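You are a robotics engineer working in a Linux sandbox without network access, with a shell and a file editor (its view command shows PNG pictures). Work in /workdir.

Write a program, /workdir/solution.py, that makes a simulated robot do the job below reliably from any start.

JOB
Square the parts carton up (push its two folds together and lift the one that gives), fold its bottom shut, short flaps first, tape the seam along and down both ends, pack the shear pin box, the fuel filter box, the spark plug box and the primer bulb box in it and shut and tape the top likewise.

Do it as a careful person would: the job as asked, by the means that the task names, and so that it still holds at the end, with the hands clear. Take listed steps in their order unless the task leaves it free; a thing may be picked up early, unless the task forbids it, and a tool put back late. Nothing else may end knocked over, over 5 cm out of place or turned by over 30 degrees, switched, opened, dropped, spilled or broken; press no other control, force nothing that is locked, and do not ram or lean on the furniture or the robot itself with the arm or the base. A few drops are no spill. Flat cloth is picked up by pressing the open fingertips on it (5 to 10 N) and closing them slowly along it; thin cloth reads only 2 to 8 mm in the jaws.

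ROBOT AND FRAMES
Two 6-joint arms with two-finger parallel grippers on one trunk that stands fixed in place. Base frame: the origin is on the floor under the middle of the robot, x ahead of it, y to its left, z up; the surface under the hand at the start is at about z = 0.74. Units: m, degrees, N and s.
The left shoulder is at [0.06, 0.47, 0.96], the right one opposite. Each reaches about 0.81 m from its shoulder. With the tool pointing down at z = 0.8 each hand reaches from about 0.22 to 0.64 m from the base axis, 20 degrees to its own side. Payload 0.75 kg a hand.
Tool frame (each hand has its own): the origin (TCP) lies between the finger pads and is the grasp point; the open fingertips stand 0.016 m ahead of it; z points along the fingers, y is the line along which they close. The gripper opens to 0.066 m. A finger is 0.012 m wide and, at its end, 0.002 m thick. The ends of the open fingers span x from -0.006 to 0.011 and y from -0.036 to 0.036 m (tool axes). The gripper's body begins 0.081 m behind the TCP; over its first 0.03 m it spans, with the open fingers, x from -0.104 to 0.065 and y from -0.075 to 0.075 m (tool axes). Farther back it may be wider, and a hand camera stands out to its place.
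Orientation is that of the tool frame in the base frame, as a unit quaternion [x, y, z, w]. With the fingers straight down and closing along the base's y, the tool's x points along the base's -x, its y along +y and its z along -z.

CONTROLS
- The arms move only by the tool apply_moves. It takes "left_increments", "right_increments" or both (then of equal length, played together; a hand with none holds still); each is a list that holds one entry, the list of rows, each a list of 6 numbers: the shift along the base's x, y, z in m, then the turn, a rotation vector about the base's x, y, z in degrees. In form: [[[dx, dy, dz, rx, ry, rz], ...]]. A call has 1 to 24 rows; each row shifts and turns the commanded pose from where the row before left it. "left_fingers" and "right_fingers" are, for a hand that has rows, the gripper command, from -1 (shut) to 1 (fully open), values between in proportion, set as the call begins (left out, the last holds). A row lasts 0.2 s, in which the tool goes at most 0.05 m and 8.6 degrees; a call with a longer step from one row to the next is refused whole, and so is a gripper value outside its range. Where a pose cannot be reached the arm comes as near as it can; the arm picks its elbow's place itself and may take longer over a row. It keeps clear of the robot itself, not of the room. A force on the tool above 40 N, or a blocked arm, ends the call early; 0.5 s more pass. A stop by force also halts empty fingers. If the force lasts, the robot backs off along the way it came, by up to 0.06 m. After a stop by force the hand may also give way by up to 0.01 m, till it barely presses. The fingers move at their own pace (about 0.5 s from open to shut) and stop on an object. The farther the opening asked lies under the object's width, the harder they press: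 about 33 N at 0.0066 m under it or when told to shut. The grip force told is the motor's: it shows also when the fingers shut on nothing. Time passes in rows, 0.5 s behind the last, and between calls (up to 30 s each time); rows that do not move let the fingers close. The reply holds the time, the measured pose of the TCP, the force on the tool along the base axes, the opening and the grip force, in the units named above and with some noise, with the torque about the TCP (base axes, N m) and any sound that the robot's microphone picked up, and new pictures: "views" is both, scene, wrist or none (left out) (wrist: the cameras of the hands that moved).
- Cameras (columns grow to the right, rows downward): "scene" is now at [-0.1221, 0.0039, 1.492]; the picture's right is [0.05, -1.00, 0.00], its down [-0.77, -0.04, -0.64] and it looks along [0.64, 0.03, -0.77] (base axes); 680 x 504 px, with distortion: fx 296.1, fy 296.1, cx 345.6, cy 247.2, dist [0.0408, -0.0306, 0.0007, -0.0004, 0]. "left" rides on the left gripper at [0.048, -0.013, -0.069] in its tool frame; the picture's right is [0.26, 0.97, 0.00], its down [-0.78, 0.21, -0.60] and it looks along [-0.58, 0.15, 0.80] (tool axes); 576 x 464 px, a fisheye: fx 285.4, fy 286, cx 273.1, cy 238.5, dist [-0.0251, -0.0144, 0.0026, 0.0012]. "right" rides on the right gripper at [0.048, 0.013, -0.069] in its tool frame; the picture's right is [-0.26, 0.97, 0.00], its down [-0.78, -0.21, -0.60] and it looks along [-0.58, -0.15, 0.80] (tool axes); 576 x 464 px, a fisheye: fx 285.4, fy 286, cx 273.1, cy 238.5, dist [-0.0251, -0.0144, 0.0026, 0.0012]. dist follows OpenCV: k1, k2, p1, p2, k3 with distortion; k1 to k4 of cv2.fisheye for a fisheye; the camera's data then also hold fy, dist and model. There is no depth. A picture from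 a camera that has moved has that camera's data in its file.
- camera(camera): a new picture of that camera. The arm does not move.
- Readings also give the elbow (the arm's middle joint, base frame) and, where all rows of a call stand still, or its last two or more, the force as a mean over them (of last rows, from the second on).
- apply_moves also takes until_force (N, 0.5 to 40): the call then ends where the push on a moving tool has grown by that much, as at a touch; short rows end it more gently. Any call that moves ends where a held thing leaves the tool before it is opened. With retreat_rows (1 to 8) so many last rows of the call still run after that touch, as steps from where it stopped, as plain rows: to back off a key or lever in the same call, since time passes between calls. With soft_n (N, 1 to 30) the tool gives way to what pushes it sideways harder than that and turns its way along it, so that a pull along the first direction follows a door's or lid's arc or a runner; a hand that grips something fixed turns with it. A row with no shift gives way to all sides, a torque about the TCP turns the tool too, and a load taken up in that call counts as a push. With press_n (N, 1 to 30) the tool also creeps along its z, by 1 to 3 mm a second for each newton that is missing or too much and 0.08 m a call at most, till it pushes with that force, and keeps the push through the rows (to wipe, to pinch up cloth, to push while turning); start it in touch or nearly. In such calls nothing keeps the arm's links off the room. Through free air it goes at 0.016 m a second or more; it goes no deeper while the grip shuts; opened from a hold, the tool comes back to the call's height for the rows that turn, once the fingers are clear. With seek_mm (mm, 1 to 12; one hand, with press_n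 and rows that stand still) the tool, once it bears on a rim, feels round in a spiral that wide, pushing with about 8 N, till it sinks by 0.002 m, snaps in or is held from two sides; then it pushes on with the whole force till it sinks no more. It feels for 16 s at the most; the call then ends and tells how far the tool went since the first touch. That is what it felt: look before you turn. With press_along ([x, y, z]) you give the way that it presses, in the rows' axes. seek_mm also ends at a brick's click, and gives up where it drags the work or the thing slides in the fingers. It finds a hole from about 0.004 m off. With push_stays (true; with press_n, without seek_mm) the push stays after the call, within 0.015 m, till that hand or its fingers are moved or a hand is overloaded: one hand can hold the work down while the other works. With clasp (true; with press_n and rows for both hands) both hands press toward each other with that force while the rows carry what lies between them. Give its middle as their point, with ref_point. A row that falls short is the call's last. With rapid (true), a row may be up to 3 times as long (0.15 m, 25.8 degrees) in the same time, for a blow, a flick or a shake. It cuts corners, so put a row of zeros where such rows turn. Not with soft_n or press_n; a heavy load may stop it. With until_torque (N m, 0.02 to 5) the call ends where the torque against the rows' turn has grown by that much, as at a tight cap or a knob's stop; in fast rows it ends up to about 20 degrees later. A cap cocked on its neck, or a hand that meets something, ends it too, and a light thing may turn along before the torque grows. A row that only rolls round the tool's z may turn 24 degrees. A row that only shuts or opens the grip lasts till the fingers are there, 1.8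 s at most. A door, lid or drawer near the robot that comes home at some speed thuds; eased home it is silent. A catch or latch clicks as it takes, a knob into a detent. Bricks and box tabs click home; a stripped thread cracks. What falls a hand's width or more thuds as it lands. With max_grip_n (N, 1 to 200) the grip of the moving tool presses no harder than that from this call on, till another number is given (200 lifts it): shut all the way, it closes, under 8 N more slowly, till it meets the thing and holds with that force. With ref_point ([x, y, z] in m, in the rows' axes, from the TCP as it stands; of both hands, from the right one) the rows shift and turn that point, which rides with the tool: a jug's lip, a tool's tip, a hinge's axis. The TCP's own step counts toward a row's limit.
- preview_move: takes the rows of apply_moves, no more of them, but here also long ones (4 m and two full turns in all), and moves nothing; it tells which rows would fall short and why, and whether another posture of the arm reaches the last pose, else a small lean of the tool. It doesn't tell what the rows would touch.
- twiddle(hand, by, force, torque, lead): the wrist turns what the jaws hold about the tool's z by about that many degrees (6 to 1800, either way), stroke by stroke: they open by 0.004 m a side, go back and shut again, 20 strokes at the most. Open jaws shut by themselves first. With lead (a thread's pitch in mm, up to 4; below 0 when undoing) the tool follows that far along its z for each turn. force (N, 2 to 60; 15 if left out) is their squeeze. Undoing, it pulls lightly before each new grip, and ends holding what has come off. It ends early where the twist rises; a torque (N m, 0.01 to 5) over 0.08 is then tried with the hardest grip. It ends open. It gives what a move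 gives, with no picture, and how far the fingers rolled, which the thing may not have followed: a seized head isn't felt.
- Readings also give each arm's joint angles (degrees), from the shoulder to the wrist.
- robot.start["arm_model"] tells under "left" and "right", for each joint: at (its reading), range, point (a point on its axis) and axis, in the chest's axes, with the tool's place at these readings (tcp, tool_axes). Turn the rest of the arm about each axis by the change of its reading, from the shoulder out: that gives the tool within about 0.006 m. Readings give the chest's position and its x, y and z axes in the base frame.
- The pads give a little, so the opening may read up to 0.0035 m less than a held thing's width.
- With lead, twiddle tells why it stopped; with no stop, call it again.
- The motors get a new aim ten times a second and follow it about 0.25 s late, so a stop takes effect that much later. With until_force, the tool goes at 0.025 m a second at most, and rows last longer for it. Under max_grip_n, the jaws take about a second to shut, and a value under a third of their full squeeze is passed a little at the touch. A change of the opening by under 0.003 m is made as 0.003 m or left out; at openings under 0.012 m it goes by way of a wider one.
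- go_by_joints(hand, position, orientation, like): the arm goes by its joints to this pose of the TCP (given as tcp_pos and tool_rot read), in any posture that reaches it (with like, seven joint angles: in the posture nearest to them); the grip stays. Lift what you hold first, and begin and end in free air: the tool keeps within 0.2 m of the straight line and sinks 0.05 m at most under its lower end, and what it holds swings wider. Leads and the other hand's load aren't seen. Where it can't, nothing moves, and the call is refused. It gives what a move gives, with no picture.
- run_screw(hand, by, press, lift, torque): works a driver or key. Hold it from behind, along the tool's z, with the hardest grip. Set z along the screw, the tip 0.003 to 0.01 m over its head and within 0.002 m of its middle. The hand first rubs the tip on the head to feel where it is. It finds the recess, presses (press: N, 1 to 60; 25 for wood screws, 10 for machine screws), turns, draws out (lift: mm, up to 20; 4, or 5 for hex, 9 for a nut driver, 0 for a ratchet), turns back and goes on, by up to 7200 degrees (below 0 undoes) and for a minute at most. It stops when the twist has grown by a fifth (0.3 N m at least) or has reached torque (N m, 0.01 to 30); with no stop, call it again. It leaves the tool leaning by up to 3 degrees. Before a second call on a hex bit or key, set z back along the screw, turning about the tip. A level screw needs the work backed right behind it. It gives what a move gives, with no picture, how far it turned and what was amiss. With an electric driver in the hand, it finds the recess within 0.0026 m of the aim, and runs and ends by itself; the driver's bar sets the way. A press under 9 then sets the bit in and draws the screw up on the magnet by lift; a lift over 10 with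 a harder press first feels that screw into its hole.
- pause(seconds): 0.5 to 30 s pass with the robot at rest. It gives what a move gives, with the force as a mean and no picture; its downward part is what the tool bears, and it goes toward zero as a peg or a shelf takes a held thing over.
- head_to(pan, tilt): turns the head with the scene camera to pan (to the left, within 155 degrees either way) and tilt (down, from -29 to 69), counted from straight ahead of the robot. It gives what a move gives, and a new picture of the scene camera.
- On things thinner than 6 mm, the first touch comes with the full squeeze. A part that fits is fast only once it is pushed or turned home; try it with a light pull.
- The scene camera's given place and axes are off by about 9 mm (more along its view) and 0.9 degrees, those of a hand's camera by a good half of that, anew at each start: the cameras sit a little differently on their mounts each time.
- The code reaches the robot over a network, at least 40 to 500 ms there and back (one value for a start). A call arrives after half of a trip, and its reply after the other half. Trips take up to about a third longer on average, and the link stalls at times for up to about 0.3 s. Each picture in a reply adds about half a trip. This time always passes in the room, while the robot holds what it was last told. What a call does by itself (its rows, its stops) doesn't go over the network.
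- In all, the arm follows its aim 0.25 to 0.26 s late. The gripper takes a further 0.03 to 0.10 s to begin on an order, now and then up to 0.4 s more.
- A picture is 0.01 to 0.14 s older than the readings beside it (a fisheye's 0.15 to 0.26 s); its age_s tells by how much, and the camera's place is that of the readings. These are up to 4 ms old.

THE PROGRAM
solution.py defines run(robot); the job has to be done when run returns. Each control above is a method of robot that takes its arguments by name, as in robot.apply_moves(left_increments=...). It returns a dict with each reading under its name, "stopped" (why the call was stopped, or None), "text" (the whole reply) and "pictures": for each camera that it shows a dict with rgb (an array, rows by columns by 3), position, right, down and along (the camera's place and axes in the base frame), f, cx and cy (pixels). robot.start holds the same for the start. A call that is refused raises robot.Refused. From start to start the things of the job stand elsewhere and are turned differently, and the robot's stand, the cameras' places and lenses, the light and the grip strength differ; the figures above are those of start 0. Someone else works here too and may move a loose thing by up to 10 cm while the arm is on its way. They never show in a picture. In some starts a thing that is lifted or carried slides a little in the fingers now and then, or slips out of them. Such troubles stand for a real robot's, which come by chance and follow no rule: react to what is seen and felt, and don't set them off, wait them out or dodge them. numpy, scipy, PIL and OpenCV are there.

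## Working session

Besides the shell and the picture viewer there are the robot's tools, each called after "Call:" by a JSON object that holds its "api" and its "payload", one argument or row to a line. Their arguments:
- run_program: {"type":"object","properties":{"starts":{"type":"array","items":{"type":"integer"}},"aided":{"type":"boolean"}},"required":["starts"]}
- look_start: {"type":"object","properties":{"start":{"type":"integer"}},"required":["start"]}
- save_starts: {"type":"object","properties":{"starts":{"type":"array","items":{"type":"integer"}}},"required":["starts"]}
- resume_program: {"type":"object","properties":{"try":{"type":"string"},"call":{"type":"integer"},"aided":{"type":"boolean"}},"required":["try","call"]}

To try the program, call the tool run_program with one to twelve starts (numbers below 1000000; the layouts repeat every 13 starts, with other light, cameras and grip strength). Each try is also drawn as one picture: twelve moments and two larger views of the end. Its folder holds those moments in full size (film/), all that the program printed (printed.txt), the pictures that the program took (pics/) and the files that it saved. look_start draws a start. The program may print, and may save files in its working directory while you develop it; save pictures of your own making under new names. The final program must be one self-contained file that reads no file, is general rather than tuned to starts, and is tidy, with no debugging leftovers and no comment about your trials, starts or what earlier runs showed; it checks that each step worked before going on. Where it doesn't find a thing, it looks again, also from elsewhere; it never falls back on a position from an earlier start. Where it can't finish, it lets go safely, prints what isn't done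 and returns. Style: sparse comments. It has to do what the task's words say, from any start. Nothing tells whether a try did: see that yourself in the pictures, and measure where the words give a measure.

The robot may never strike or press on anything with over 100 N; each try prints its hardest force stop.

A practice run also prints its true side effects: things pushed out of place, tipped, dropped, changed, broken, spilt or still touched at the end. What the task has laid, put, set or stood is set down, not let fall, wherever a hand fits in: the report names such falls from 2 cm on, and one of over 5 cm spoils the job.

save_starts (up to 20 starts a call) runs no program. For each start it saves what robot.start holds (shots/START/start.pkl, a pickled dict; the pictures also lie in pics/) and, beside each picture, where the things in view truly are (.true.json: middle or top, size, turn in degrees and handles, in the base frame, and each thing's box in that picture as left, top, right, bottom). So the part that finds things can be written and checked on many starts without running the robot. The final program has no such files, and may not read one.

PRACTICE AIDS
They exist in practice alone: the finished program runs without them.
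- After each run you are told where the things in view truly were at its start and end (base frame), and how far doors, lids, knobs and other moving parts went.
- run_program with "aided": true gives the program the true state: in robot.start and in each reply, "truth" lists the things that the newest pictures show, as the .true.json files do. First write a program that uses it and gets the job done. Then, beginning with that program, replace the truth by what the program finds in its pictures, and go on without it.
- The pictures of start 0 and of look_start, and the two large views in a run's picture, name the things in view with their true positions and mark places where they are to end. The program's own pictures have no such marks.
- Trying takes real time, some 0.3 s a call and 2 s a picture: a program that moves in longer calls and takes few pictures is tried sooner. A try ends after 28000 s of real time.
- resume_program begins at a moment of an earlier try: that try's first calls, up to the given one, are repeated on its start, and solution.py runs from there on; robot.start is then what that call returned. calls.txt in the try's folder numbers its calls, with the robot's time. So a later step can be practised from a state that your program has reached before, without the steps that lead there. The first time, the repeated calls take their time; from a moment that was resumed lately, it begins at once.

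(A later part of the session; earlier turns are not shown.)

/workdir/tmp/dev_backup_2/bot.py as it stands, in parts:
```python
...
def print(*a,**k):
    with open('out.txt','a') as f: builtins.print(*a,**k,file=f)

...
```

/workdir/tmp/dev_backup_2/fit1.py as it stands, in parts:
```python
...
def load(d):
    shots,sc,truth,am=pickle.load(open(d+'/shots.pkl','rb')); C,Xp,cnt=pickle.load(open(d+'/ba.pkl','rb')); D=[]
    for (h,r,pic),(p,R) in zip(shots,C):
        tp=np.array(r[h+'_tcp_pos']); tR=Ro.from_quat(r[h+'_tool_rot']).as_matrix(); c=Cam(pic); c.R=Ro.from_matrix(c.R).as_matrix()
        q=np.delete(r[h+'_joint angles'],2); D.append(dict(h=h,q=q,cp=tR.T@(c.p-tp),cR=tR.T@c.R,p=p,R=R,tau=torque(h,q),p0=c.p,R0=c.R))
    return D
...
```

```bash
cd /workdir; cat dev/job.py
```

```text
from plan import *

# ---------------------------------------------------------------- the job


class Job(Motions):
    """The steps in their order, each looked at before and after, and tried again where it has not worked."""
    plan = gun_place = last_seen = None

    def steps(self):
        return [('finding the things', self.get_ready),
                *((f'laying the {name} aside', self.park, name) for name in BOXES),
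                ('laying the tape gun ready', lambda: self.bring_gun(self.plan.rest, .018, 6)),
                ('drawing the flat carton up', self.line_up),
                ('squaring the carton', self.open_up),
                ('standing the carton up', self.stand_up),
                ('making the carton stay square', self.true_up),
                ('folding the short bottom flaps', self.shut_short),
                ('turning the carton for taping', self.turn_round),
                ('shutting and taping the bottom', self.seal),
                ('turning the carton over', lambda: self.carry(self.plan.pack)),
                ('spreading the top flaps', self.spread),
                *((f'packing the {name}', self.pack, name) for name in BOXES),
                ('moving the carton for taping', lambda: self.carry(self.plan.seal)),
                ('folding the short top flaps', self.shut_short),
                ('shutting and taping the top', self.seal),
                ('putting the tape gun back', lambda: self.bring_gun(self.gun_place, .028, 14)),
                ('taking the hands away', self.go_home, *HANDS)]

    def persist(self, act, done, tries=3, hands=HANDS):
        for _ in range(tries):
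            trouble = 'it does not come out right'
            try:
                act()
            except Failed as failure:
                trouble = str(failure)
                self.withdraw(*hands)
            if done():
                return
            print('not yet:', trouble)
        raise Failed(trouble)

    def ensure(self, done, act, tries=3, hands=HANDS):
        if not done():
            self.persist(act, done, tries, hands)

    def rise(self, h):
        """Straight up out of whatever the hand is in; then the controller's aim is taken up anew."""
        arm = self.arm[h]
        for _ in range(3):
            p, R = self.goal(h)
            up = p + np.clip(self.scene.z + .3 + .1 * (h == 'right' and self.scene.handled == 'tape gun') - p[2], .02, .2) * Z
            try:
                if margin(inverse(h, up, R, arm.q)) > 0:
                    self.move(h, up)
                else:
                    self.play(self.between({h: arm.q}, {h: arm.q - vec(0, 18, 0, 0, 0, 0)}))
                return self.anchor(h, arm.q)
            except Failed:
                pass

    def withdraw(self, *hands):
        """After a mishap: get clear, and put back what is still held."""
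        self.call('pause', seconds=1.5)
        with suppress(Stopped):
            self.play({h: [self.joints(h)] for h in hands}, hold=3)
        for h in hands[::-1]:
            put_back = self.put_back.get(h)
            if put_back and len(self.held[h]) and self.width(h) > .012:
                try:
                    put_back()
                    continue
                except Failed:
                    pass
            self.holds_nothing(h)
            with suppress(Stopped):
                self.let_go(h, to=opening(self.width(h) + .03))
            self.rise(h)
        self.scene.handled = None

    def pick_box(self, hand, name, box, R):
        inhand = self.take_box(hand, name, box, R)

        def put_back():
            self.rise(hand)
            self.lay_box(hand, name, inhand, self.scene.boxes[name])

        self.put_back[hand] = put_back
        return inhand

    def lay_box(self, hand, name, inhand, to):
        p, R = self.holding(inhand, to)
        self.travel({hand: (p + HOVER * Z, R)}, hold=0)
        self.put_box(hand, name, self.see_held(hand, name, inhand), to, .05)

    def search(self, find, what, near, views=None, hands=HANDS):
        """Look for a thing where it is expected, then from other sides, then all over the table."""
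        def look_at(target, dip=50):
            views = self.watch(target, hands, dip)
            return find(views) if views else None

        found = views and find(views) or look_at(near) or look_at(near, 70)
        for x, y in product((.38, .58), (-.35, 0, .35)):
            if not found:
                glimpse = look_at(vec(x, y, self.scene.z))
                found = glimpse and look_at(glimpse.c)
        self.expect(found, f'the {what} is not found')
        return found

    def see_box(self, name, views=None):
        was = self.scene.boxes.get(name)
        near = was.c if was else vec(.45, 0, self.scene.z)
        self.scene.boxes[name] = self.search(lambda views: self.scene.find_box(name, views), name, near, views, self.facing(near))
        return self.scene.boxes[name]

    def see_held(self, hand, name, inhand):
        view, = self.look(hand)
        p, R = view.tool
        x, _, z = inhand.R.T * (1, 0, 1)  # the jaws set the box square
        seen = self.scene.find_held(name, view, Block(p + R @ inhand.c, R @ frame(z, x), inhand.half))
        if not seen:
            return inhand
        return replace(inhand, c=inhand.c + ((seen.c - p) @ R - inhand.c) * (1, 0, .5))

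    def facing(self, point):
        return [h for h in HANDS if SIDE[h] * point[1] > -.15]

    def see_gun(self, views=None):
        near = self.scene.gun or self.plan and self.plan.rest
        self.scene.gun = self.search(self.scene.find_gun, 'tape gun', near.c if near else vec(.45, -.35, self.scene.z),
                                     views, ['right'])
        return self.scene.gun

    def gun_is_there(self):
        gun = self.scene.gun
        seen = self.scene.fit_gun(self.look('right'), (*gun.c[:2], gun.yaw))
        return seen and seen.near(gun, .008, 4)

    def see_carton(self, *free, hands=HANDS):
        """The carton as it should be now, or else as it was when last seen."""
        def find(views):
            carton, share = self.scene.fit_carton(views, self.scene.carton, *free)
            guesses = [(carton,), (self.last_seen,), (replace(carton, left=30, right=30), 'left', 'right')]
            for guess in guesses[:2 + (carton.stance != 'lying')]:
                if share < .93:
                    carton, share = max((carton, share), self.scene.fit_carton(views, *guess, *free), key=lambda f: f[1])
            self.views = views
            return carton if share > .88 else None

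        self.scene.carton = self.last_seen = self.search(find, 'carton', self.scene.carton.c, None, hands)
        return self.scene.carton

    def is_taped(self):
        self.carton_is(left=90, right=90)
        carton = self.see_carton()
        a, lid = carton.R[:, 0], carton.top + .004 * Z
        for out in (a, -a):
            self.views += self.face(lid + LONG * out - .03 * Z, out)
        ends = [self.scene.tape_on(self.views, lid + LONG * out - .01 * Z, -Z, out, .026).mean() for out in (a, -a)]
        return min(ends) > .8 and self.scene.tape_on(self.views, lid - .088 * a, a, Z, .176).mean() > .9

    def get_ready(self):
        views = survey(self)
        self.take_stock(views, *calibrate(views))

    def take_stock(self, views, calibration, points):
        for h, (offset, mount) in zip(HANDS, calibration):
            arm = self.arm[h]
            arm.offset, arm.mount, arm.q = offset, mount, arm.q + offset
        scene = self.scene = Scene(views, points)
        scene.carton = self.search(scene.find_flat, 'flat carton', vec(.4, 0, scene.z), views)
        scene.z, self.last_seen = scene.carton.table, scene.carton
        self.gun_place = self.see_gun(views)
        for name in BOXES:
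            self.see_box(name, views)
        self.plan = Plan(scene)

    def box_below(self, hand, name):
        was, seen = self.scene.boxes[name], self.scene.find_box(name, self.look(hand))
        self.expect(seen, f'the {name} has been moved')
        alike = [b for b in seen.quarters() if (b.half[0] > b.half[1]) == (was.half[0] > was.half[1])]
        self.scene.boxes[name] = max(alike, key=lambda b: b.R[:, 0] @ was.R[:, 0])
        return self.scene.boxes[name]

    def packing_grip(self, name, carton):
        hand, box = self.plan.packer[name], self.scene.boxes[name]
        to, R = slot(carton, self.plan.packer, name, box.half)
        grips = [(0, (hand, name, b, b.R @ to.R.T @ R)) for b in (box, box.turned(180)) if not box.upright]
        return best(self.scene, taking, grips, .5)

    def park(self, name):
        """Lay a box where it is out of the way and can be taken as it is to lie in the carton."""
        def parked():
            box = self.see_box(name)
            return self.plan.parking(self.scene, name, box.c[None])[0] > -.006 and self.packing_grip(name, self.plan.open_carton)

        def shift():
            hand, _, box, R, to = self.plan.shift(self.scene, name)
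            self.lay_box(hand, name, self.pick_box(hand, name, box, R), to)

        self.ensure(parked, shift, 5)

    def bring_gun(self, to, *within):
        self.ensure(lambda: self.see_gun().near(to, *within), lambda: self.drag_gun(*next_drag(self.scene, to)), 6, ['right'])

    def line_up(self):
        x, y, yaw = self.plan.flat

        def stroke():
            flat = self.scene.carton
            twist = np.clip(wrap(yaw - flat.yaw), -60, 60)
            ways = [(0, (HANDS, x, y, flat.yaw + twist)), (1, (HANDS, x, y, flat.yaw))]
            ways += [(2, ([h], (x + flat.x) / 2, (y + flat.y) / 2, flat.yaw)) for h in HANDS]
            chosen = best(self.scene, Motions.slide, ways)
            self.expect(chosen, 'the flat carton is out of reach')
            self.slide(*chosen)

        self.ensure(lambda: self.see_carton().near(self.plan.flat), stroke, 8)

    def open_up(self):
        def square():
            if self.scene.carton.alpha < 10:
                self.line_up()
            self.square(next(heights))

        heights = iter((.003, .0045, .0015, .0035, .002))  # the fold gives only if it is pushed at its crease
        self.persist(square, lambda: self.see_carton('alpha').alpha > 35, 5)

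    def stand_up(self):
        self.persist(lambda: self.stand(*self.plan.fold[:2]), lambda: self.see_carton('alpha').stance == 'standing')

    def true_up(self):
        self.persist(lambda: self.shear(*self.plan.fold), lambda: self.see_carton('alpha').alpha > 82)
        self.carton_is(alpha=90)

    def shut_short(self):
        self.persist(self.fold_short, lambda: self.see_carton('short', 'left', 'right').short > 50)

    def turn_round(self):
        self.persist(lambda: self.turn_by_flap(*self.plan.seal), lambda: self.see_carton('left', 'right').near(self.plan.seal))

    def seal(self):
        def lay_down():
            self.rise('right')
            self.lay_gun(self.plan.rest)

        def take_gun():
            self.bring_gun(self.plan.rest, .03, 12)
            self.put_back['right'] = lay_down
            self.take_gun()

        def shut_and_tape():
            nonlocal whole
            if not self.scene.carton.near(self.plan.seal, .025, 10):
                with suppress(Failed):
                    self.carry(self.plan.seal, self.scene.carton.stance)
            self.fold_long()
            was, carton = self.scene.carton, self.see_carton(hands=['right'])
            self.expect(carton.near((was.x, was.y, was.yaw), .03, 12) and min(carton.left, carton.right) > 70, 'the long flaps are not shut')
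            self.persist(take_gun, lambda: len(self.held['right']), 4, ['right'])
            whole |= self.tape()
            self.lay_gun(self.plan.rest)
            self.leave_lid()

        whole = False
        self.persist(shut_and_tape, lambda: self.is_taped() and whole, 4)

    def carry(self, place, stance='sitting'):
        def clasp():
            ways = [(0, (*place, self.scene.carton.stance != stance))]
            if not self.scene.carton.near(place):
                ways += [(10 + skew, (*place, False, skew)) for skew in (0, .4, .8)]
            self.clasp(*(best(self.scene, Motions.clasp, ways) or ways[0][1]))

        self.persist(clasp, lambda: self.see_carton('left', 'right').near(place) and self.scene.carton.stance == stance, 4)

    def spread(self):
        self.persist(self.splay, lambda: max(self.see_carton('left', 'right').left, self.scene.carton.right) < -25)

    def pack(self, name):
        hand = self.plan.packer[name]

        def put_in():
            carton = self.scene.carton
            self.see_box(name)
            if not self.packing_grip(name, carton):
                self.park(name)
            inhand = self.pick_box(*self.packing_grip(name, carton))
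            to = slot(carton, self.plan.packer, name, inhand.half)[0]
            self.shift(hand, .04 * Z, hold=0)
            self.travel({hand: over_slot(carton, to, *self.holding(inhand, to))})
            self.put_box(hand, name, self.see_held(hand, name, inhand), to, headroom(carton, to))

        def is_in():
            to = slot(self.scene.carton, self.plan.packer, name, self.scene.boxes[name].half)[0]
            views = self.watch(self.scene.carton.c, [hand], 74, .3)
            self.see_carton('left', 'right')
            return self.scene.is_packed(name, views + self.views, to)

        self.persist(put_in, is_in)
        del self.scene.boxes[name]


def run(robot):
    job = Job(robot)
    steps = job.steps()
    for k, (what, act, *args) in enumerate(steps):
        try:
            act(*args)
        except Exception as trouble:
            print(f'stopped while {what}: {trouble}')
            print('not done:', '; '.join(step[0] for step in steps[k:]))
            with suppress(Exception):
                job.withdraw(*HANDS)
            return
    print('the carton is packed, shut and taped')
```

```bash
cd /workdir; sed -n 1,330p dev/work.py
```

```text
from contextlib import suppress
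from see import *

# ---------------------------------------------------------------- room for the arms

TIP, EDGE = vec(0, 0, .016), vec(-.006, 0, .016)
OPEN, HOVER, HOME = {h: 1 for h in HANDS}, .08, vec(29, -20, 111, 0, 79, 0)
PLATFORM = Block(vec(-.1, 0, .7), np.eye(3), vec(.284, .62, .136))
FINGERS = np.array([(0, s * y, z, r) for s in (-1, 1) for y, z, r in
                    ((.034, .011, .005), (.04, -.015, .013), (.044, -.048, .024))])
GRIPPER = np.array([(x, y, -.086, .014) for x in (-.016, .01) for y in (-.06, 0, .06)]
                   + [(.05, 0, -.08, .018), (-.09, 0, -.118, .034), (0, 0, -.14, .04), (0, 0, -.2, .045)])
GRIP = vec(-.058, -.018, 0)
GUN = np.array([(*ROLL + p, .03) for p in ring(.026, 6)] + [(*ROLLER + w * Z, .018) for w in (-.012, .012)]
               + [(*HANDLE + u * X, .016) for u in (-.046, -.02, .006, .032)])


def placed(balls, p, R):
    return np.c_[p + balls[:, :3] @ R.T, balls[:, 3]]


def gaps(block, balls):
    return block.distance(balls[..., :3]) - balls[..., 3]


def short_of(least, value):
    return np.maximum(1 - np.asarray(value) / least, 0)


def touch(point, R, tip=TIP, force=FREE[:3]):
    """The tool pose that has this spot of the fingers at a point and pushes with a force."""
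    return point - R @ tip, R, wrench(force, R @ tip)


def solve(hand, first, *later):
    """Joint angles for a pose; the wrist is bent the other way round only if that suits the later poses far better."""
    def room(q):
        least = margin(q)
        for p, R, *_ in later:
            q = inverse(hand, p, R, q)
            least = min(least, margin(q))
        return least

    q = inverse(hand, *first[:2])
    if q is not None and later and min(room(wrap(other_wrist(q))), 25) > room(q) + 8:
        q = wrap(other_wrist(q))
    if margin(q) < 0:
        raise Failed(f'the {hand} hand does not reach {np.round(first[0], 3)}')
    return q


def opening(width):
    return min(width / .033 - 1, 1)


class Hands(Robot):
    """The arms in the scene, with what they hold."""
    scene = None

    def __init__(self, robot):
        super().__init__(robot)
        self.held, self.put_back = {h: GUN[:0] for h in HANDS}, {}

    def body(self, hand, q):
        p, R, _, at = chain(hand, q[:6])
        forearm = np.c_[at[3] + np.outer((.2, .4, .6, .8), at[2] - at[3]), [.035] * 4]
        return np.r_[placed(np.r_[FINGERS, self.held[hand], GRIPPER], p, R), forearm]

    def both(self, pose, values, **extra):
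        self.follow({h: [pose(h, v) for v in values] for h in HANDS}, **extra)

    def spot(self, hand, tip):
        p, R = self.pose(hand)
        return p + R @ tip

    def clearance(self, tracks):
        """The room between the arms at every stop of the tracks, and then that to each thing."""
        n = len(next(iter(tracks.values())))
        bodies = {h: np.array([self.body(h, q) for q in tracks[h]] if h in tracks else [self.body(h, self.arm[h].q)] * n)
                  for h in HANDS}
        left, right = bodies['left'][:, :, None], bodies['right'][:, None]
        room = [(norm(left[..., :3] - right[..., :3]) - left[..., 3] - right[..., 3]).min((1, 2))]
        return room + [gaps(block, bodies[h]).min(1) for h in tracks for block in [PLATFORM, *self.scene.solids()]]

    def crowding(self, tracks):
        return (short_of(.035, self.clearance(tracks)) ** 2).sum()

    def angles(self, hand, to):
        return solve(hand, to) if isinstance(to, tuple) else to

    def go_home(self, *hands):
        self.travel({h: HOME for h in hands}, hold=0)

    def route(self, goal):
        """The tracks to these joint angles that keep best clear."""
        now, home = {h: self.arm[h].q for h in goal}, {h: HOME for h in goal}

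        def raised(stop):
            return {h: q - vec(0, 14, 0, 0, 0, 0) for h, q in stop.items()}

        def tracks(stops):
            legs = [self.between(a, b) for a, b in zip([now] + stops, stops)]
            return {h: np.concatenate([leg[h] for leg in legs]) for h in goal}

        detours = [[], [raised(goal)], [raised(now), raised(goal)], [raised(now), home, raised(goal)]]
        return min((tracks(stops + [goal]) for stops in detours),
                   key=lambda t: self.crowding(t) + .01 * sum(map(len, t.values())))

    def travel(self, poses, **extra):
        """Through free air to poses or joint angles; an idle hand makes way."""
        goal = {h: self.angles(h, to) for h, to in poses.items()}
        idle = [h for h in HANDS if h not in goal and not self.arm[h].push.any() and not len(self.held[h])]
        if idle and self.clearance(self.route(goal))[0].min() < .05:
            self.play(self.route({h: HOME for h in idle}), hold=0)
        tracks = self.route(goal)
        bends = np.array([np.r_[self.arm[h].q[4], track[:, 4]] for h, track in tracks.items()])
        straight = np.flatnonzero((np.abs(bends[bends.min(1) * bends.max(1) < 0, 1:]) < 16).any(0))
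        if len(straight):  # only a move by joints takes a wrist through its straight position
            first, last = straight[0], min(straight[-1] + 1, bends.shape[1] - 2)
            if first:
                self.play({h: track[:first] for h, track in tracks.items()}, hold=0)
            for h, track in tracks.items():
                self.anchor(h, track[last])
            tracks = {h: track[last:] for h, track in tracks.items()}
        self.play(tracks, **extra)
        if any(self.joints(h)[4] * q[4] < -200 for h, q in goal.items()):
            raise Failed('a wrist is bent the wrong way')

    def viewpoint(self, hand, target, head, dip=50, far=.36):
        R = aim(head, 65 - dip)
        return target - far * aim(head, 90 - dip)[:, 2] - R @ vec(.048, 0, -.069), R

    def watch(self, target, hands=HANDS, dip=50, far=.36):
        """Pictures of a place, each hand looking from its own side."""
        poses = {}
        for h in hands:
            head = heading(target - shoulder(h))
            for lower, back in product(range(dip, 20, -8), (far, far + .08, far + .16)):
                q = inverse(h, *self.viewpoint(h, target, head - 12 * SIDE[h], lower, back))
                if margin(q) > 8 and q[2] > 30:
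                    poses[h] = q
                    break
        if not poses:
            return []
        self.travel(poses, fingers={h: 1 for h in poses})
        return self.look(*poses)

    def face(self, target, normal):
        """A picture of a wall, from as nearly in front of it as a hand can get."""
        options = []
        for h, aside, dip, far in product(HANDS, range(-80, 81, 10), range(20, 71, 10), (.18, .24)):
            q = inverse(h, *self.viewpoint(h, target, heading(-normal) + aside, dip, far))
            if margin(q) > 8 and q[2] > 30:
                room = min(gaps(block, self.body(h, q)).min() for block in [PLATFORM, *self.scene.solids()])
                options.append((min(cosd(aside) * cosd(dip), .75) + .002 * dip + .01 * (h == 'right') - (room < .03), h, q))
        _, h, q = max(options, key=lambda option: option[0])
        self.travel({other: q if other == h else HOME for other in HANDS}, fingers=OPEN)
        return self.look(h)


# ---------------------------------------------------------------- motions

def gun_frame(head, pitch):
    """The gun on edge, pointing along a heading and pitched up from level."""
    return rot(Z, head) @ rot(Y, -pitch) @ frame(Y, X)


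# slanting along the handle, the pads hold the gun against twisting
GUN_GRIP = aim(0, 40, 180)


class Motions(Hands):
    """The single steps of the job. Each leaves in the scene what it expects to have done."""

    def expect(self, holds, complaint):
        if not holds:
            raise Failed(complaint)

    def carton_is(self, **changes):
        self.scene.carton = replace(self.scene.carton, **changes)

    def holds_nothing(self, hand):
        self.held[hand], self.arm[hand].load = GUN[:0], Arm.load
        self.put_back.pop(hand, None)

    def pinch(self, *hands):
        self.play({h: [self.arm[h].q] for h in hands}, fingers={h: -1 for h in hands}, hold=4, max_grip_n=200)
        self.expect(all(.0008 < self.width(h) < .009 for h in hands), 'the fingers missed the flap')

    def let_go(self, *hands, to=.3):
        self.play({h: [self.arm[h].q] for h in hands}, fingers={h: to for h in hands}, hold=4, max_grip_n=200)

    def grasp(self, box, R):
        return touch(box.c + (box.half[2] - .014) * Z, R)[:2]

    def box_below(self, h, name):
        return self.scene.boxes[name]

    def take_box(self, h, name, box, R):
        """Returns the box as it lies in the tool's frame."""
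        self.scene.boxes[name] = box
        p = self.grasp(box, R)[0]
        self.travel({h: (p + HOVER * Z, R)}, fingers={h: 1}, hold=0)
        self.scene.handled = name
        self.move(h, p + .035 * Z)
        seen = self.box_below(h, name)
        self.expect(seen.near(box, .015, 15), f'the {name} has been moved')
        p, R = self.grasp(seen, seen.R @ box.R.T @ R)
        self.move(h, p + .025 * Z, R, grip=opening(2 * seen.half[1] + .02))
        self.settle(h)
        self.move(h, p, step=.008)
        self.settle(h)
        self.move(h, grip=-1, max_grip_n=12, hold=10)
        self.expect(abs(self.width(h) - 2 * seen.half[1]) < .008, f'the fingers missed the {name}')
        p, R = self.pose(h)
        inhand = Block((seen.c - p) @ R * (1, 0, 1), R.T @ seen.R, seen.half)
        self.held[h] = np.c_[inhand.c + (inhand.corners() - inhand.c) * .7, [.006] * 8]
        self.shift(h, .06 * Z, hold=0)
        return inhand

    def holding(self, inhand, box):
        """The tool pose that brings a held box to this place."""
        R = box.R @ inhand.R.T
        return box.c - R @ inhand.c, R

    def put_box(self, h, name, inhand, box, above):
        p, R = self.holding(inhand, box)
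        self.move(h, p + above * Z, R)
        self.settle(h)
        self.move(h, p + .002 * Z, step=.01)
        self.let_go(h, to=opening(self.width(h) + .014))
        self.holds_nothing(h)
        self.move(h, p + above * box.R[:, 2], hold=0)
        self.scene.boxes[name], self.scene.handled = box, None

    def slide(self, hands, x, y, yaw):
        """Drag the flat carton under the fingertips; it takes two hands to turn it."""
        flat = self.scene.carton
        twist, way = wrap(yaw - flat.yaw), vec(x - flat.x, y - flat.y, 0)
        across = rot(Z, 90 - twist / 2)[:, 0]
        radius = min(vec(.14, .09) / (np.abs(across @ rot(Z, flat.yaw))[:2] + 1e-6)) * (len(hands) - 1)

        def pose(h, t, up=0, force=0):
            point = vec(flat.x, flat.y, flat.table + .011 + up) + t * way + rot(Z, t * twist) @ across * radius * SIDE[h]
            drag = unit(way + np.cross(Z, across) * np.radians(twist) * radius * SIDE[h]) * (0 < t < 1)
            return touch(point, aim(heading(point - shoulder(h)), 25, 150), EDGE, force * (.45 * drag - Z))

        self.travel({h: pose(h, 0, .06) for h in hands}, fingers={h: -1 for h in hands}, hold=0)
        self.follow({h: [pose(h, 0, .01)] for h in hands})
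        self.settle(*hands)
        self.follow({h: [pose(h, t, 0, 7) for t in np.linspace(0, 1, 12)] for h in hands}, step=.012)
        self.follow({h: [pose(h, 1), pose(h, 1, .06)] for h in hands}, hold=0)
        self.carton_is(x=x, y=y, yaw=yaw)

    def square(self, above=.003, end=104):
        """Push the two folds together and lift the one that gives, with the left hand as a stop."""
        tube = self.scene.carton
        c, e, fold = vec(tube.x, tube.y, 0), tube.R[:, 0], .1 + .07 * cosd(tube.alpha)
        hinge = c + (.2 - fold) * e
        tilt, rise = {'left': 45, 'right': 30}, {'left': .002, 'right': above}
        level = {h: tube.table + .012 * sind(tilt[h]) for h in HANDS}

        def beside(h, gap, up, force=0, lean=0):
            point = c - SIDE[h] * (fold + gap) * e + (level[h] + up) * Z
            return touch(point, aim(heading(SIDE[h] * e), tilt[h] + lean), EDGE, -force * Z)

        def arc(angle, radius=.128):
            point = hinge + (tube.table + .004) * Z + radius * (cosd(angle) * e + sind(angle) * Z)
            return touch(point, aim(heading(-e), tilt['right']), EDGE)

        self.travel({h: beside(h, .022, .07) for h in HANDS}, fingers=OPEN, hold=0)
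        self.both(lambda h, up: beside(h, .022, up), [.008])
        self.settle(*HANDS)
        self.both(lambda h, force: beside(h, .022, -.002, force), [0, 5], step=.005, hold=3)
        level = {h: self.spot(h, EDGE)[2] for h in HANDS}
        if level['right'] < level['left'] - .0075:  # beyond the table's edge
            level['right'] = level['left'] - .003
        felt = np.mean([level[h] - .012 * sind(tilt[h]) for h in HANDS])
        self.scene.z = np.clip(felt, tube.table - .004, tube.table + .005)
        self.both(lambda h, up: beside(h, .014, rise[h] + up), [.004, 0])
        self.settle(*HANDS, within=.0008)
        self.both(lambda h, gap: beside(h, gap, rise[h]), [.004, -.011 if tube.alpha < 8 else 0], step=.005)
        angles = np.r_[max(tube.alpha - 15, 5):end:5, end]
        self.follow({'right': [arc(a) for a in angles[angles < 60]]}, step=.005, hold=0)
        self.expect(norm(self.pose('right')[0] - self.goal('right')[0]) < .032, 'the fold does not give')
        self.move('left', *beside('left', -.005, .005, 0, 9), hold=0)
        self.follow({'right': [arc(a) for a in angles[angles >= 60]]}, step=.005, hold=15)
        for alpha in (end, 45):
            x, y = (hinge + (.07 * cosd(alpha) - .1) * e)[:2]
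            self.carton_is(table=self.scene.z, x=x, y=y, alpha=alpha)
        self.follow({'right': [arc(a) for a in (92, 80, 68, 56, 44)] + [arc(36, .15), arc(36, .19), arc(48, .24)]},
                    step=.01, hold=0)
        self.follow({'left': [beside('left', .015, .012, 0, 9), beside('left', .04, .1)]}, hold=0)

    def stand(self, x, y, bend=40, slant=25):
        """Take the tube by the near flap of its upper wall and stand it on its far end."""
        tube, h = self.scene.carton, 'right'
        e, n = tube.R[:, 0], tube.R[:, 2]
        root = .048 * n + (.002 + .07 * sind(tube.alpha)) * Z + .07 * cosd(tube.alpha) * e

        def pose(t, up=0):
            Q, flap = rot(-e, 90 * t), rot(-e, 90 * t + bend * (1 - t))
            centre = vec(tube.x + t * (x - tube.x), tube.y + t * (y - tube.y),
                         tube.table + up + .119 * sind(90 * t) + (tube.c[2] - tube.table) * cosd(90 * t))
            z = -flap @ (n * cosd(slant) + e * sind(slant))
            return centre + Q @ root + .047 * flap @ n, frame(z, np.cross(z, flap @ Z))

        p, R = pose(0, -.024)
        self.travel({h: (p + .04 * n + .08 * Z, R)}, fingers={h: 1}, hold=0)
        self.move(h, p + .04 * n)
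        self.settle(h)
        self.move(h, p, step=.01)
        self.move(h, *pose(0), grip=-1, step=.005)
        self.pinch(h)
        self.follow({h: [pose(t, .003 + .024 * t * t) for t in np.linspace(.1, 1, 10)]}, step=.012, spin=4, hold=4)
        self.move(h, *pose(1), step=.004)
        self.let_go(h)
        self.shift(h, .06 * Z, hold=0)
        self.carton_is(stance='standing', x=x, y=y, alpha=tube.alpha - 6)

    def shear(self, x, y, yaw):
        """Work the corner creases by the two long flaps till the tube stays square."""
        start = self.scene.carton

        def pose(h, t, alpha, up=0):
            a, m, _ = rot(Z, start.yaw + t * wrap(yaw - start.yaw)).T
            centre = start.top + t * vec(x - start.x, y - start.y, 0) + (FLAP - .012 + up) * Z
            wall = .07 * (cosd(alpha) * a + sind(alpha) * m) + .002 * m
            return centre + SIDE[h] * (wall - .045 * a), aim(heading(SIDE[h] * a), 40)
```

```bash
cd /workdir; sed -n 330,640p dev/work.py
```

```text
        self.travel({h: pose(h, 0, start.alpha, .06) for h in HANDS}, fingers={h: .5 for h in HANDS}, hold=0)
        self.both(lambda h, alpha: pose(h, 0, alpha), [start.alpha])
        self.settle(*HANDS)
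        self.pinch(*HANDS)
        self.both(lambda h, alpha: pose(h, 1, alpha), [65, 80, 95, 110, 120, 130, 143], step=.01, hold=3)
        self.both(lambda h, alpha: pose(h, 1, alpha), [125, 110, 100, 90], step=.01)
        self.let_go(*HANDS)
        self.both(lambda h, up: pose(h, 1, 90, up), [.06], hold=0)
        self.carton_is(x=x, y=y, yaw=yaw, alpha=90)

    def fold_short(self, depth=.04, gap=.0185):
        """Each hand folds a short flap in with one finger and nips it toward its wall, so that it springs back level."""
        carton = self.scene.carton
        a, m, _ = carton.R.T
        out = {h: -SIDE[h] * a for h in HANDS}
        if abs(a[1]) > .7:
            R = {h: aim(heading(-out[h]), 15, 90 * SIDE[h]) for h in HANDS}
            aside, come = 0, {h: .06 * Z + .01 * out[h] for h in HANDS}
        else:
            R = {h: rot(np.cross(Z, out[h]), t) @ aim(heading(-SIDE[h] * m), 34) for h, t in zip(HANDS, (12, -5))}
            aside, come = .02, {h: .03 * Z + .12 * SIDE[h] * m + .01 * out[h] for h in HANDS}
        hinge = {h: carton.top - .004 * Z + .1 * out[h] - SIDE[h] * aside * m for h in HANDS}
        inner = {h: -np.sign(R[h][:, 1] @ out[h]) * Y for h in HANDS}

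        def pose(h, angle, off=0, by=0):
            along, face = cosd(angle) * Z - sind(angle) * out[h], cosd(angle) * out[h] + sind(angle) * Z
            return touch(hinge[h] + .044 * along + (.004 + off) * face + by, R[h], TIP + .033 * inner[h],
                         -face * np.clip(angle / 45, 0, 2))

        def astride(h):
            return touch(hinge[h] - depth * Z + (.003 - gap) * out[h], R[h], TIP + gap / 2 * inner[h])

        self.travel({h: pose(h, 0, .014, come[h]) for h in HANDS}, fingers=OPEN, hold=0)
        self.both(lambda h, off: pose(h, 0, off), [.022, .014])
        self.settle(*HANDS)
        self.follow({h: [pose(h, t) for t in range(0, 121, 15)] + [astride(h)] for h in HANDS}, step=.008)
        self.settle(*HANDS, within=.002)
        with suppress(Stopped):  # a nip that barely touches counts as a lost hold
            self.let_go(*HANDS, to=opening(gap))
        self.play({h: [self.arm[h].q] for h in HANDS}, hold=22)  # the crease takes its set slowly
        self.let_go(*HANDS, to=1)
        self.both(pose, [120, 105, 90, 70], step=.008, hold=0)
        self.both(lambda h, up: pose(h, 70, 0, come[h] + up * Z), [.04], hold=0)
        self.carton_is(short=90)

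    def turn_by_flap(self, x, y, yaw):
        """Lift the standing carton by a long flap and set it down elsewhere."""
        start, h = self.scene.carton, 'right'
        first, last = wrap(vec(start.yaw, yaw) + 135, 180) - 135

        def pose(t, up):
            a, m, _ = rot(Z, first + t * (last - first)).T
            centre = start.top + t * vec(x - start.x, y - start.y, 0)
            return centre + .072 * m + (FLAP - .014 + up) * Z, aim(heading(-a), 40)

        self.travel({'left': HOME, h: pose(0, .06)}, fingers={h: .5}, hold=0)
        self.move(h, *pose(0, 0))
        self.settle(h)
        self.pinch(h)
        self.follow({h: [pose(t, .012) for t in np.linspace(0, 1, 13)]}, hold=0)
        self.move(h, *pose(1, 0), step=.006)
        self.let_go(h)
        self.move(h, *pose(1, .06), hold=0)
        self.carton_is(x=x, y=y, yaw=yaw)

    def on_lid(self, aside, force=0, up=0, back=.04):
        """The left hand's fingertips on the lid: on the seam one to each flap, else both beside the tape."""
        carton = self.scene.carton
        a, m, _ = carton.R.T
        return touch(carton.top - back * a + aside * m + (.006 + up) * Z, aim(heading(-m) + 35 * (aside == 0), 55), TIP, -force * Z)

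    def fold_long(self):
        """Fold the long flaps down, each while the other hand steadies the carton; the left stays and holds both."""
        carton = self.scene.carton
        a, m, _ = carton.R.T
        R = {'left': aim(heading(-m), 55), 'right': aim(heading(m), 45)}

        def pose(h, angle, radius, off=0, force=0):
            out = SIDE[h] * m
            along, face = cosd(angle) * Z - sind(angle) * out, cosd(angle) * out + sind(angle) * Z
            return touch(carton.top + .072 * out + radius * along + (.003 + off) * face, R[h], TIP, -force * face)

        def fold(h):
            return [pose(h, t, .048, 0, min(1.5 + t / 10, 4)) for t in range(0, 76, 15)] + [pose(h, 90, .048, .004, 11)]

        self.travel({h: pose(h, 0, .09, .11) for h in HANDS}, fingers=OPEN, hold=0)
        self.both(lambda h, radius: pose(h, 0, radius, .08), [.022])
        self.settle(*HANDS)
        self.both(lambda h, off: pose(h, 0, .03, off), [.025], step=.007, hold=0)
        self.follow({'left': [pose('left', 0, .032, 0, 3 * cosd(t)) for t in (90, 45, *range(15, 91, 15))],
                     'right': [pose('right', 0, .048, .012), *fold('right')]}, step=.007)
        self.follow({'left': [pose('left', 0, .04, .008), *fold('left')]}, step=.007)
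        self.expect(all((self.spot(h, TIP) - carton.top) @ m * SIDE[h] < .04 for h in HANDS), 'a long flap jams')
        self.carton_is(left=90, right=90)
        self.follow({'left': [self.on_lid(.024, 0, .01, 0), self.on_lid(.02, 0, .012), self.on_lid(0, 0, .012)]}, step=.008)
        self.settle('left', within=.002)
        self.move('left', *self.on_lid(0, 12), step=.006)
        self.follow({'right': [pose('right', 90, .048, .03), pose('right', 0, .1, .1)]}, hold=0)

    def gun_pose(self, roller, G, force=FREE[:3]):
        return touch(roller, G @ GUN_GRIP, (ROLLER - GRIP) @ GUN_GRIP, force)

    def gun_on_its_nose(self, gun, t, up):
        """The gun with its roller end on the table, from lying (0) to hanging (1) under the hand."""
        G = turn(t * turn_of(gun_frame(150, -105) @ gun.R.T)) @ gun.R
        roller = gun.c + gun.R @ GRIP + G @ (ROLLER - GRIP)
        nose = .0125 * norm(G[2, :2]) + .029 * abs(G[2, 2])
        return self.gun_pose(vec(*roller[:2], self.scene.z + nose + up), G)

    def holds_gun(self, grip=GRIP, R=GUN_GRIP, weight=4):
        self.held['right'] = placed(GUN, -grip @ R, R.T)
        self.arm['right'].load = weight, (.022 * X - grip) @ R

    def gun_is_there(self):
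        return True

    def grip_gun(self, p, R):
        h = 'right'
        self.travel({h: (p + HOVER * Z, R)}, fingers={h: 1}, hold=0)
        self.scene.handled = 'tape gun'
        self.move(h, p + .035 * Z)
        self.expect(self.gun_is_there(), 'the tape gun has been moved')
        self.settle(h)
        self.move(h, p, step=.01)
        self.move(h, grip=-1, hold=4, max_grip_n=200)
        self.expect(.016 < self.width(h) < .032, 'the fingers missed the tape gun')

    def release_gun(self, gun):
        h = 'right'
        self.let_go(h, to=1)
        self.holds_nothing(h)
        self.shift(h, .07 * Z, hold=0)
        self.scene.gun, self.scene.handled = gun, None

    def drag_gun(self, to, R):
        """Slide the gun over the table by the end of its handle."""
        gun, grip = self.scene.gun, HANDLE - .044 * X
        self.grip_gun(gun.c + gun.R @ grip, gun.R @ R)
        self.holds_gun(grip, R, 0)
        self.move('right', to.c + to.R @ grip, to.R @ R, step=.012, spin=3)
        self.settle('right', within=.004)
        self.release_gun(to)

    def take_gun(self):
        gun, h = self.scene.gun, 'right'
        self.grip_gun(*self.gun_on_its_nose(gun, 0, 0)[:2])
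        self.holds_gun(weight=2)
        self.follow({h: [self.gun_on_its_nose(gun, t, .002) for t in np.linspace(0, 1, 16)]}, hold=0)
        self.holds_gun()
        self.move(h, *self.gun_on_its_nose(gun, 1, .1))
        self.expect(self.width(h) > .016, 'the tape gun has left the hand')

    def lay_gun(self, gun):
        h = 'right'
        self.travel({h: self.gun_on_its_nose(gun, 1, .1)}, hold=0)
        self.move(h, *self.gun_on_its_nose(gun, 1, .014))
        self.holds_gun(weight=2)
        self.follow({h: [self.gun_on_its_nose(gun, t, .008 * min(4 * t, 1)) for t in np.linspace(1, 0, 16)]}, hold=0)
        self.arm[h].load = Arm.load
        self.move(h, *self.gun_on_its_nose(gun, 0, 0))
        self.release_gun(gun)

    def tape(self, low=-150, start=-.046, depth=-.064, cut=-.052):
        """Roll the tape up the far wall, along the seam and down the near wall, feeling for each face, and cut it.

        Returns whether it went from wall to wall in one piece."""
        carton, h, r = self.scene.carton, 'right', .0125
        a, top, end = carton.R[:, 0], carton.top + .002 * Z, LONG + r
        lid = twist = 0

        def roller():
            return rot(Z, -twist) @ (ROLLER - GRIP) @ GUN_GRIP

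        def pose(s, z, pitch, along=0, up=0):
            return touch(top + s * a + (z + lid) * Z, gun_frame(heading(-a), pitch) @ GUN_GRIP, roller(), along * a + up * Z)

        def where():
            return ((self.spot(h, roller()) - top) @ carton.R)[::2]

        def roll(*stops):
            """Returns where the roller has got to, along the seam and in height."""
            self.follow({h: [pose(*stop) for stop in stops]}, step=.006, spin=3)
            self.expect(self.width(h) > .016, 'the tape gun has left the hand')
            return where()

        def along_lid(s, pitch, drag=-2):
            got, height = roll((s, r, pitch, drag, -8))
            self.expect(abs(got - s) < .016 and abs(height - r) < .02, 'the roller is caught')
            return height - r

        def meet_wall(s, z, pitch, way):
            """Inward till the roller bears firmly. On the way the gun may twist by 9 degrees, which pries the jaws open."""
            nonlocal twist
            heard, lowest, met, firm, free = self.listen(), np.inf, None, 0, 8
            while free and firm < 2:
                got, height = roll((s, z, pitch, 2.5 * way))
                if height - lowest > .005 or (s - got) * way > .011:
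                    break
                more = np.clip((self.width(h) - shut - .0002) / .00016, abs(twist), 9) - abs(twist)
                twist += way * more
                lost, lowest = abs(where()[0] - got), min(lowest, height)
                if not met and (more and free < 8 or heard('rip') and way < 0):
                    met = s, got
                elif met:
                    firm = 0 if more else firm + 1
                free -= not met
                s += way * (.004 * (firm < 2) - lost)
            return s, *(met or (s, got))

        self.move('left', *self.on_lid(0, 15))
        self.travel({h: pose(end + .02, .02, -100)}, hold=0)
        self.move(h, *pose(end + .014, start, -100))
        self.settle(h)
        shut = self.width(h)
        s, touching, got = meet_wall(end, start, -100, -1)
        roll((s, start + .004, -100, -3, 1.5), (s, -.03, -100, -3, 1.5))
        on_the_way = self.listen()
        roll((s, 0, -100, -3, 1.5))
        twist = 0
        roll((touching, .004, -100, -3, 1.5))
        for landing in np.clip(got - .021, .08, .096) - vec(0, .009):
            lid = 0
            roll((landing + .004, .024, -100, -2, 1), (landing, .022, -100))
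            for _ in range(2):
                lid = along_lid(landing, -100, -1)
            heard = self.listen()
            roll((landing - .018, r, -100, -2, -8))
            if self.width(h) < shut + .0005:  # else the roller has slid back over the edge
                break
            roll((landing - .004, .024, -100))
        for drag in (-2, 0):
            lid = along_lid(.035, -90, drag)
        self.expect(heard('rip'), 'the tape does not take')
        self.follow({'left': [self.on_lid(0), self.on_lid(0, 0, .015), self.on_lid(.048, 0, .015),
                              self.on_lid(.048), self.on_lid(.048, 18)]}, step=.008)
        for s in (-.02, -.075):
            lid = along_lid(s, -90)
        roll((-.078, r, -110, 0, -7), (-.078, r - .003, low, 0, -8))
        for s in -end - vec(.005, .013, .021):
            if roll((s, r - .003, low, -1, -8), (s, -.01, low))[1] < lid:
                break
        s = meet_wall(s + .006, -.01, low, 1)[0]
        whole = not on_the_way('snap')
        self.expect(roll((s, -.02, low, 3, -1), (s + .002, -.032, low, 3, -1))[1] < lid - .018, 'the roller is caught')
        roll((s + .004, depth, low, 3, -1))
        heard = self.listen()
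        for pitch in range(low, -107, 6):
            if not heard('snap'):
                roll((s + .002, cut, pitch, 3))
        twist = 0
        roll((s - .016, -.042, -125), (s - .04, -.042, -120), (s - .04, .04, -115))
        return whole

    def leave_lid(self):
        self.follow({'left': [self.on_lid(.048, 0, .06), self.on_lid(.14, 0, .12)]}, hold=0)

    def clasp(self, x, y, yaw, flip=False, skew=0):
        """Carry the carton between the fingertips of both hands, or turn it over on the way.

        Skew hands reach farther: they leave out that share of the carton's turn and touch with one finger each."""
        start, half = self.scene.carton, WIDE
        tip = EDGE + .033 * np.sign(skew * start.yaw) * Y

        def pose(h, t, force=0, up=0, gap=0, lean=0):
            turned, angle = start.yaw + t * wrap(yaw - start.yaw), 180 * t * flip
            Q = rot(Z, turned)
            T, out = Q @ rot(Y, -angle), SIDE[h] * Q[:, 1]
            height = .104 * sind(angle) + max(.118 * cosd(angle), -.05 * cosd(angle)) if flip else start.c[2] - start.table + .005
            centre = vec(start.x + t * (x - start.x), start.y + t * (y - start.y), start.table + height + up)
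            R = T @ aim(-90 * SIDE[h], 90 + 14 * t, 180) if flip else aim(turned * (1 - skew) - 90 * SIDE[h], 80)
            return touch(centre + .01 * T[:, 2] + (half + gap) * out, rot(np.cross(out, Z), lean) @ R, tip, -force * out)

        self.travel({h: solve(h, pose(h, 0, 0, .12, .085, 35), *(pose(h, t / 6) for t in range(7))) for h in HANDS},
                    fingers=OPEN, hold=0)
        self.follow({h: [pose(h, 0, 0, .01, .08, 30), pose(h, 0, 0, 0, .012)] for h in HANDS})
        self.settle(*HANDS)
        self.both(lambda h, force: pose(h, 0, force), [0, 11], step=.006)
        half = norm(self.spot('left', tip) - self.spot('right', tip)) / 2
        self.expect(abs(half - WIDE) < .015, 'the hands missed the carton')
        self.both(lambda h, t: pose(h, t, 11, .018 if flip else .012), np.linspace(0, 1, 33 if flip else 4),
                  step=.02 if flip else .01, hold=0)
        self.both(lambda h, t: pose(h, t, 11, 0, 0, 6 * flip), [1], step=.005)
        self.follow({h: [pose(h, 1, 0, 0, .003, 6 * flip), pose(h, 1, 0, .01, .08, 30), pose(h, 1, 0, .14, .085, 35)]
                     for h in HANDS}, step=.015, hold=0)
        self.carton_is(x=x, y=y, yaw=yaw)
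        if flip:
            self.carton_is(stance='sitting', short=0, left=0, right=0)

    def splay(self, end=105):
        """Bend the long flaps outward, out of the hands' way."""
        carton = self.scene.carton
        m = carton.R[:, 1]

        def pose(h, angle, radius=.05, off=0):
            out = SIDE[h] * m
            along, face = cosd(angle) * Z + sind(angle) * out, sind(angle) * Z - cosd(angle) * out
            R = aim(heading(-out), 10, 90)
            return touch(carton.top + .072 * out + radius * along + (.003 + off) * face, R,
                         TIP - .034 * np.sign(R[:, 1] @ out) * Y)

        self.travel({h: pose(h, 0, .11, .015) for h in HANDS}, fingers=OPEN, hold=0)
        self.both(lambda h, off: pose(h, 0, .05, off), [.012])
        self.settle(*HANDS)
        self.both(pose, [*range(0, 91, 15), end], step=.008, hold=3)
        self.both(pose, [90, 70, 55], step=.008, hold=0)
        self.both(lambda h, off: pose(h, 55, .09, off), [.07], hold=0)
        self.carton_is(left=-50, right=-50)
```

```bash
cd /workdir; ls shots | sort -n | tr '\n' ' '; python3 - <<'E'
import pickle,glob,numpy as np
for f in sorted(glob.glob('shots/*/start.pkl'),key=lambda s:int(s.split('/')[1])):
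    s=pickle.load(open(f,'rb'))
    print(f.split('/')[1], s['left_tcp_pos'], s['right_tcp_pos'], np.round(s['left_joint angles']), np.round(s['right_joint angles']), s['left_gripper_width'])
E
```

```text
0 1 2 3 4 5 6 7 8 9 10 11 12 13 15 16 19 29 42 0 [0.327, 0.1376, 1.0327] [0.3358, -0.1121, 0.9963] [51. 14.  0. 77.  0. 90. 51.] [52. 19.  0. 76.  0. 85. 52.] 0.066
1 [0.3284, 0.1335, 1.0541] [0.3266, -0.1368, 1.0195] [51. 15.  0. 72.  0. 94. 51.] [51. 14.  0. 80. -0. 87. 51.] 0.0661
2 [0.2885, 0.0304, 1.0684] [0.4411, -0.366, 1.0654] [ 62.  32.   0.  41.   0. 108.  62.] [15.  7.  0. 80.  0. 94. 15.] 0.0661
3 [0.4154, 0.2459, 0.9894] [0.2886, -0.0305, 1.0697] [32. 13.  0. 86.  0. 81. 32.] [ 62.  33.   0.  40.   0. 108.  62.] 0.066
4 [0.3334, 0.1194, 1.0023] [0.4538, -0.2573, 0.9715] [52. 18.  0. 77.  0. 86. 52.] [28. 19.  0. 81.  0. 81. 28.] 0.0659
5 [0.3428, 0.0895, 0.9945] [0.4109, -0.343, 0.9778] [53. 24.  0. 69.  0. 88. 53.] [ 20.   5.   0. 100.   0.  76.  20.] 0.0659
6 [0.4126, 0.3685, 1.0382] [0.3875, -0.6204, 0.9329] [16.  2.  0. 92. -0. 87. 16.] [-25.   6.   0. 107.   0.  69. -25.] 0.066
7 [0.3815, 0.1708, 0.9699] [0.2704, -0.1051, 1.0659] [43. 18.  0. 84.  0. 80. 43.] [60. 13.  0. 72.  0. 96. 60.] 0.066
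8 [0.3692, 0.1971, 0.9715] [0.2822, -0.0677, 1.0668] [42. 12.  0. 91.  0. 77. 41.] [ 61.  22.   0.  59.   0. 100.  61.] 0.066
9 [0.2645, 0.1191, 1.0769] [0.3323, -0.1222, 1.039] [60. 10.  0. 74.  0. 97. 60.] [52. 17.  0. 71. -0. 92. 52.] 0.0659
10 [0.3194, 0.1536, 1.0483] [0.3088, -0.1736, 1.0587] [51. 10.  0. 79.  0. 92. 51.] [50.  6.  0. 83.  0. 92. 50.] 0.066
11 [0.3262, 0.1377, 1.0295] [0.3781, -0.1794, 0.9879] [51. 14.  0. 78.  0. 89. 51.] [42. 15.  0. 84.  0. 82. 42.] 0.066
12 [0.2737, 0.0976, 1.0642] [0.3129, -0.165, 1.06] [60. 14.  0. 70. -0. 96. 60.] [50.  8.  0. 80.  0. 93. 50.] 0.0659
13 [0.323, 0.1467, 1.0221] [0.3802, -0.1747, 0.9935] [51. 12.  0. 82.  0. 87. 51.] [43. 16.  0. 81. -0. 83. 43.] 0.066
15 [0.3519, 0.0384, 0.9845] [0.37, -0.3245, 1.0699] [56. 36.  0. 51.  0. 94. 56.] [25. -3.  0. 92.  0. 92. 25.] 0.0659
16 [0.3878, 0.2985, 1.0162] [0.3507, -0.0482, 0.9768] [28.  3.  0. 95. -0. 83. 28.] [56. 34.  0. 57.  0. 91. 55.] 0.0659
19 [0.3364, 0.3603, 1.0586] [0.3898, -0.6215, 1.024] [ 22. -11.   0. 103.   0.  89.  22.] [-25.   2.   0.  94.   0.  86. -25.] 0.066
29 [0.3294, 0.2582, 1.035] [0.2884, -0.0333, 1.0602] [38. -3.  0. 98. -0. 85. 38.] [ 62.  31.   0.  45.   0. 105.  62.] 0.066
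42 [0.3489, 0.2751, 1.0235] [0.289, -0.0285, 1.0615] [34. -1.  0. 99. -0. 83. 34.] [ 63.  32.   0.  42.   0. 106.  62.] 0.066
```

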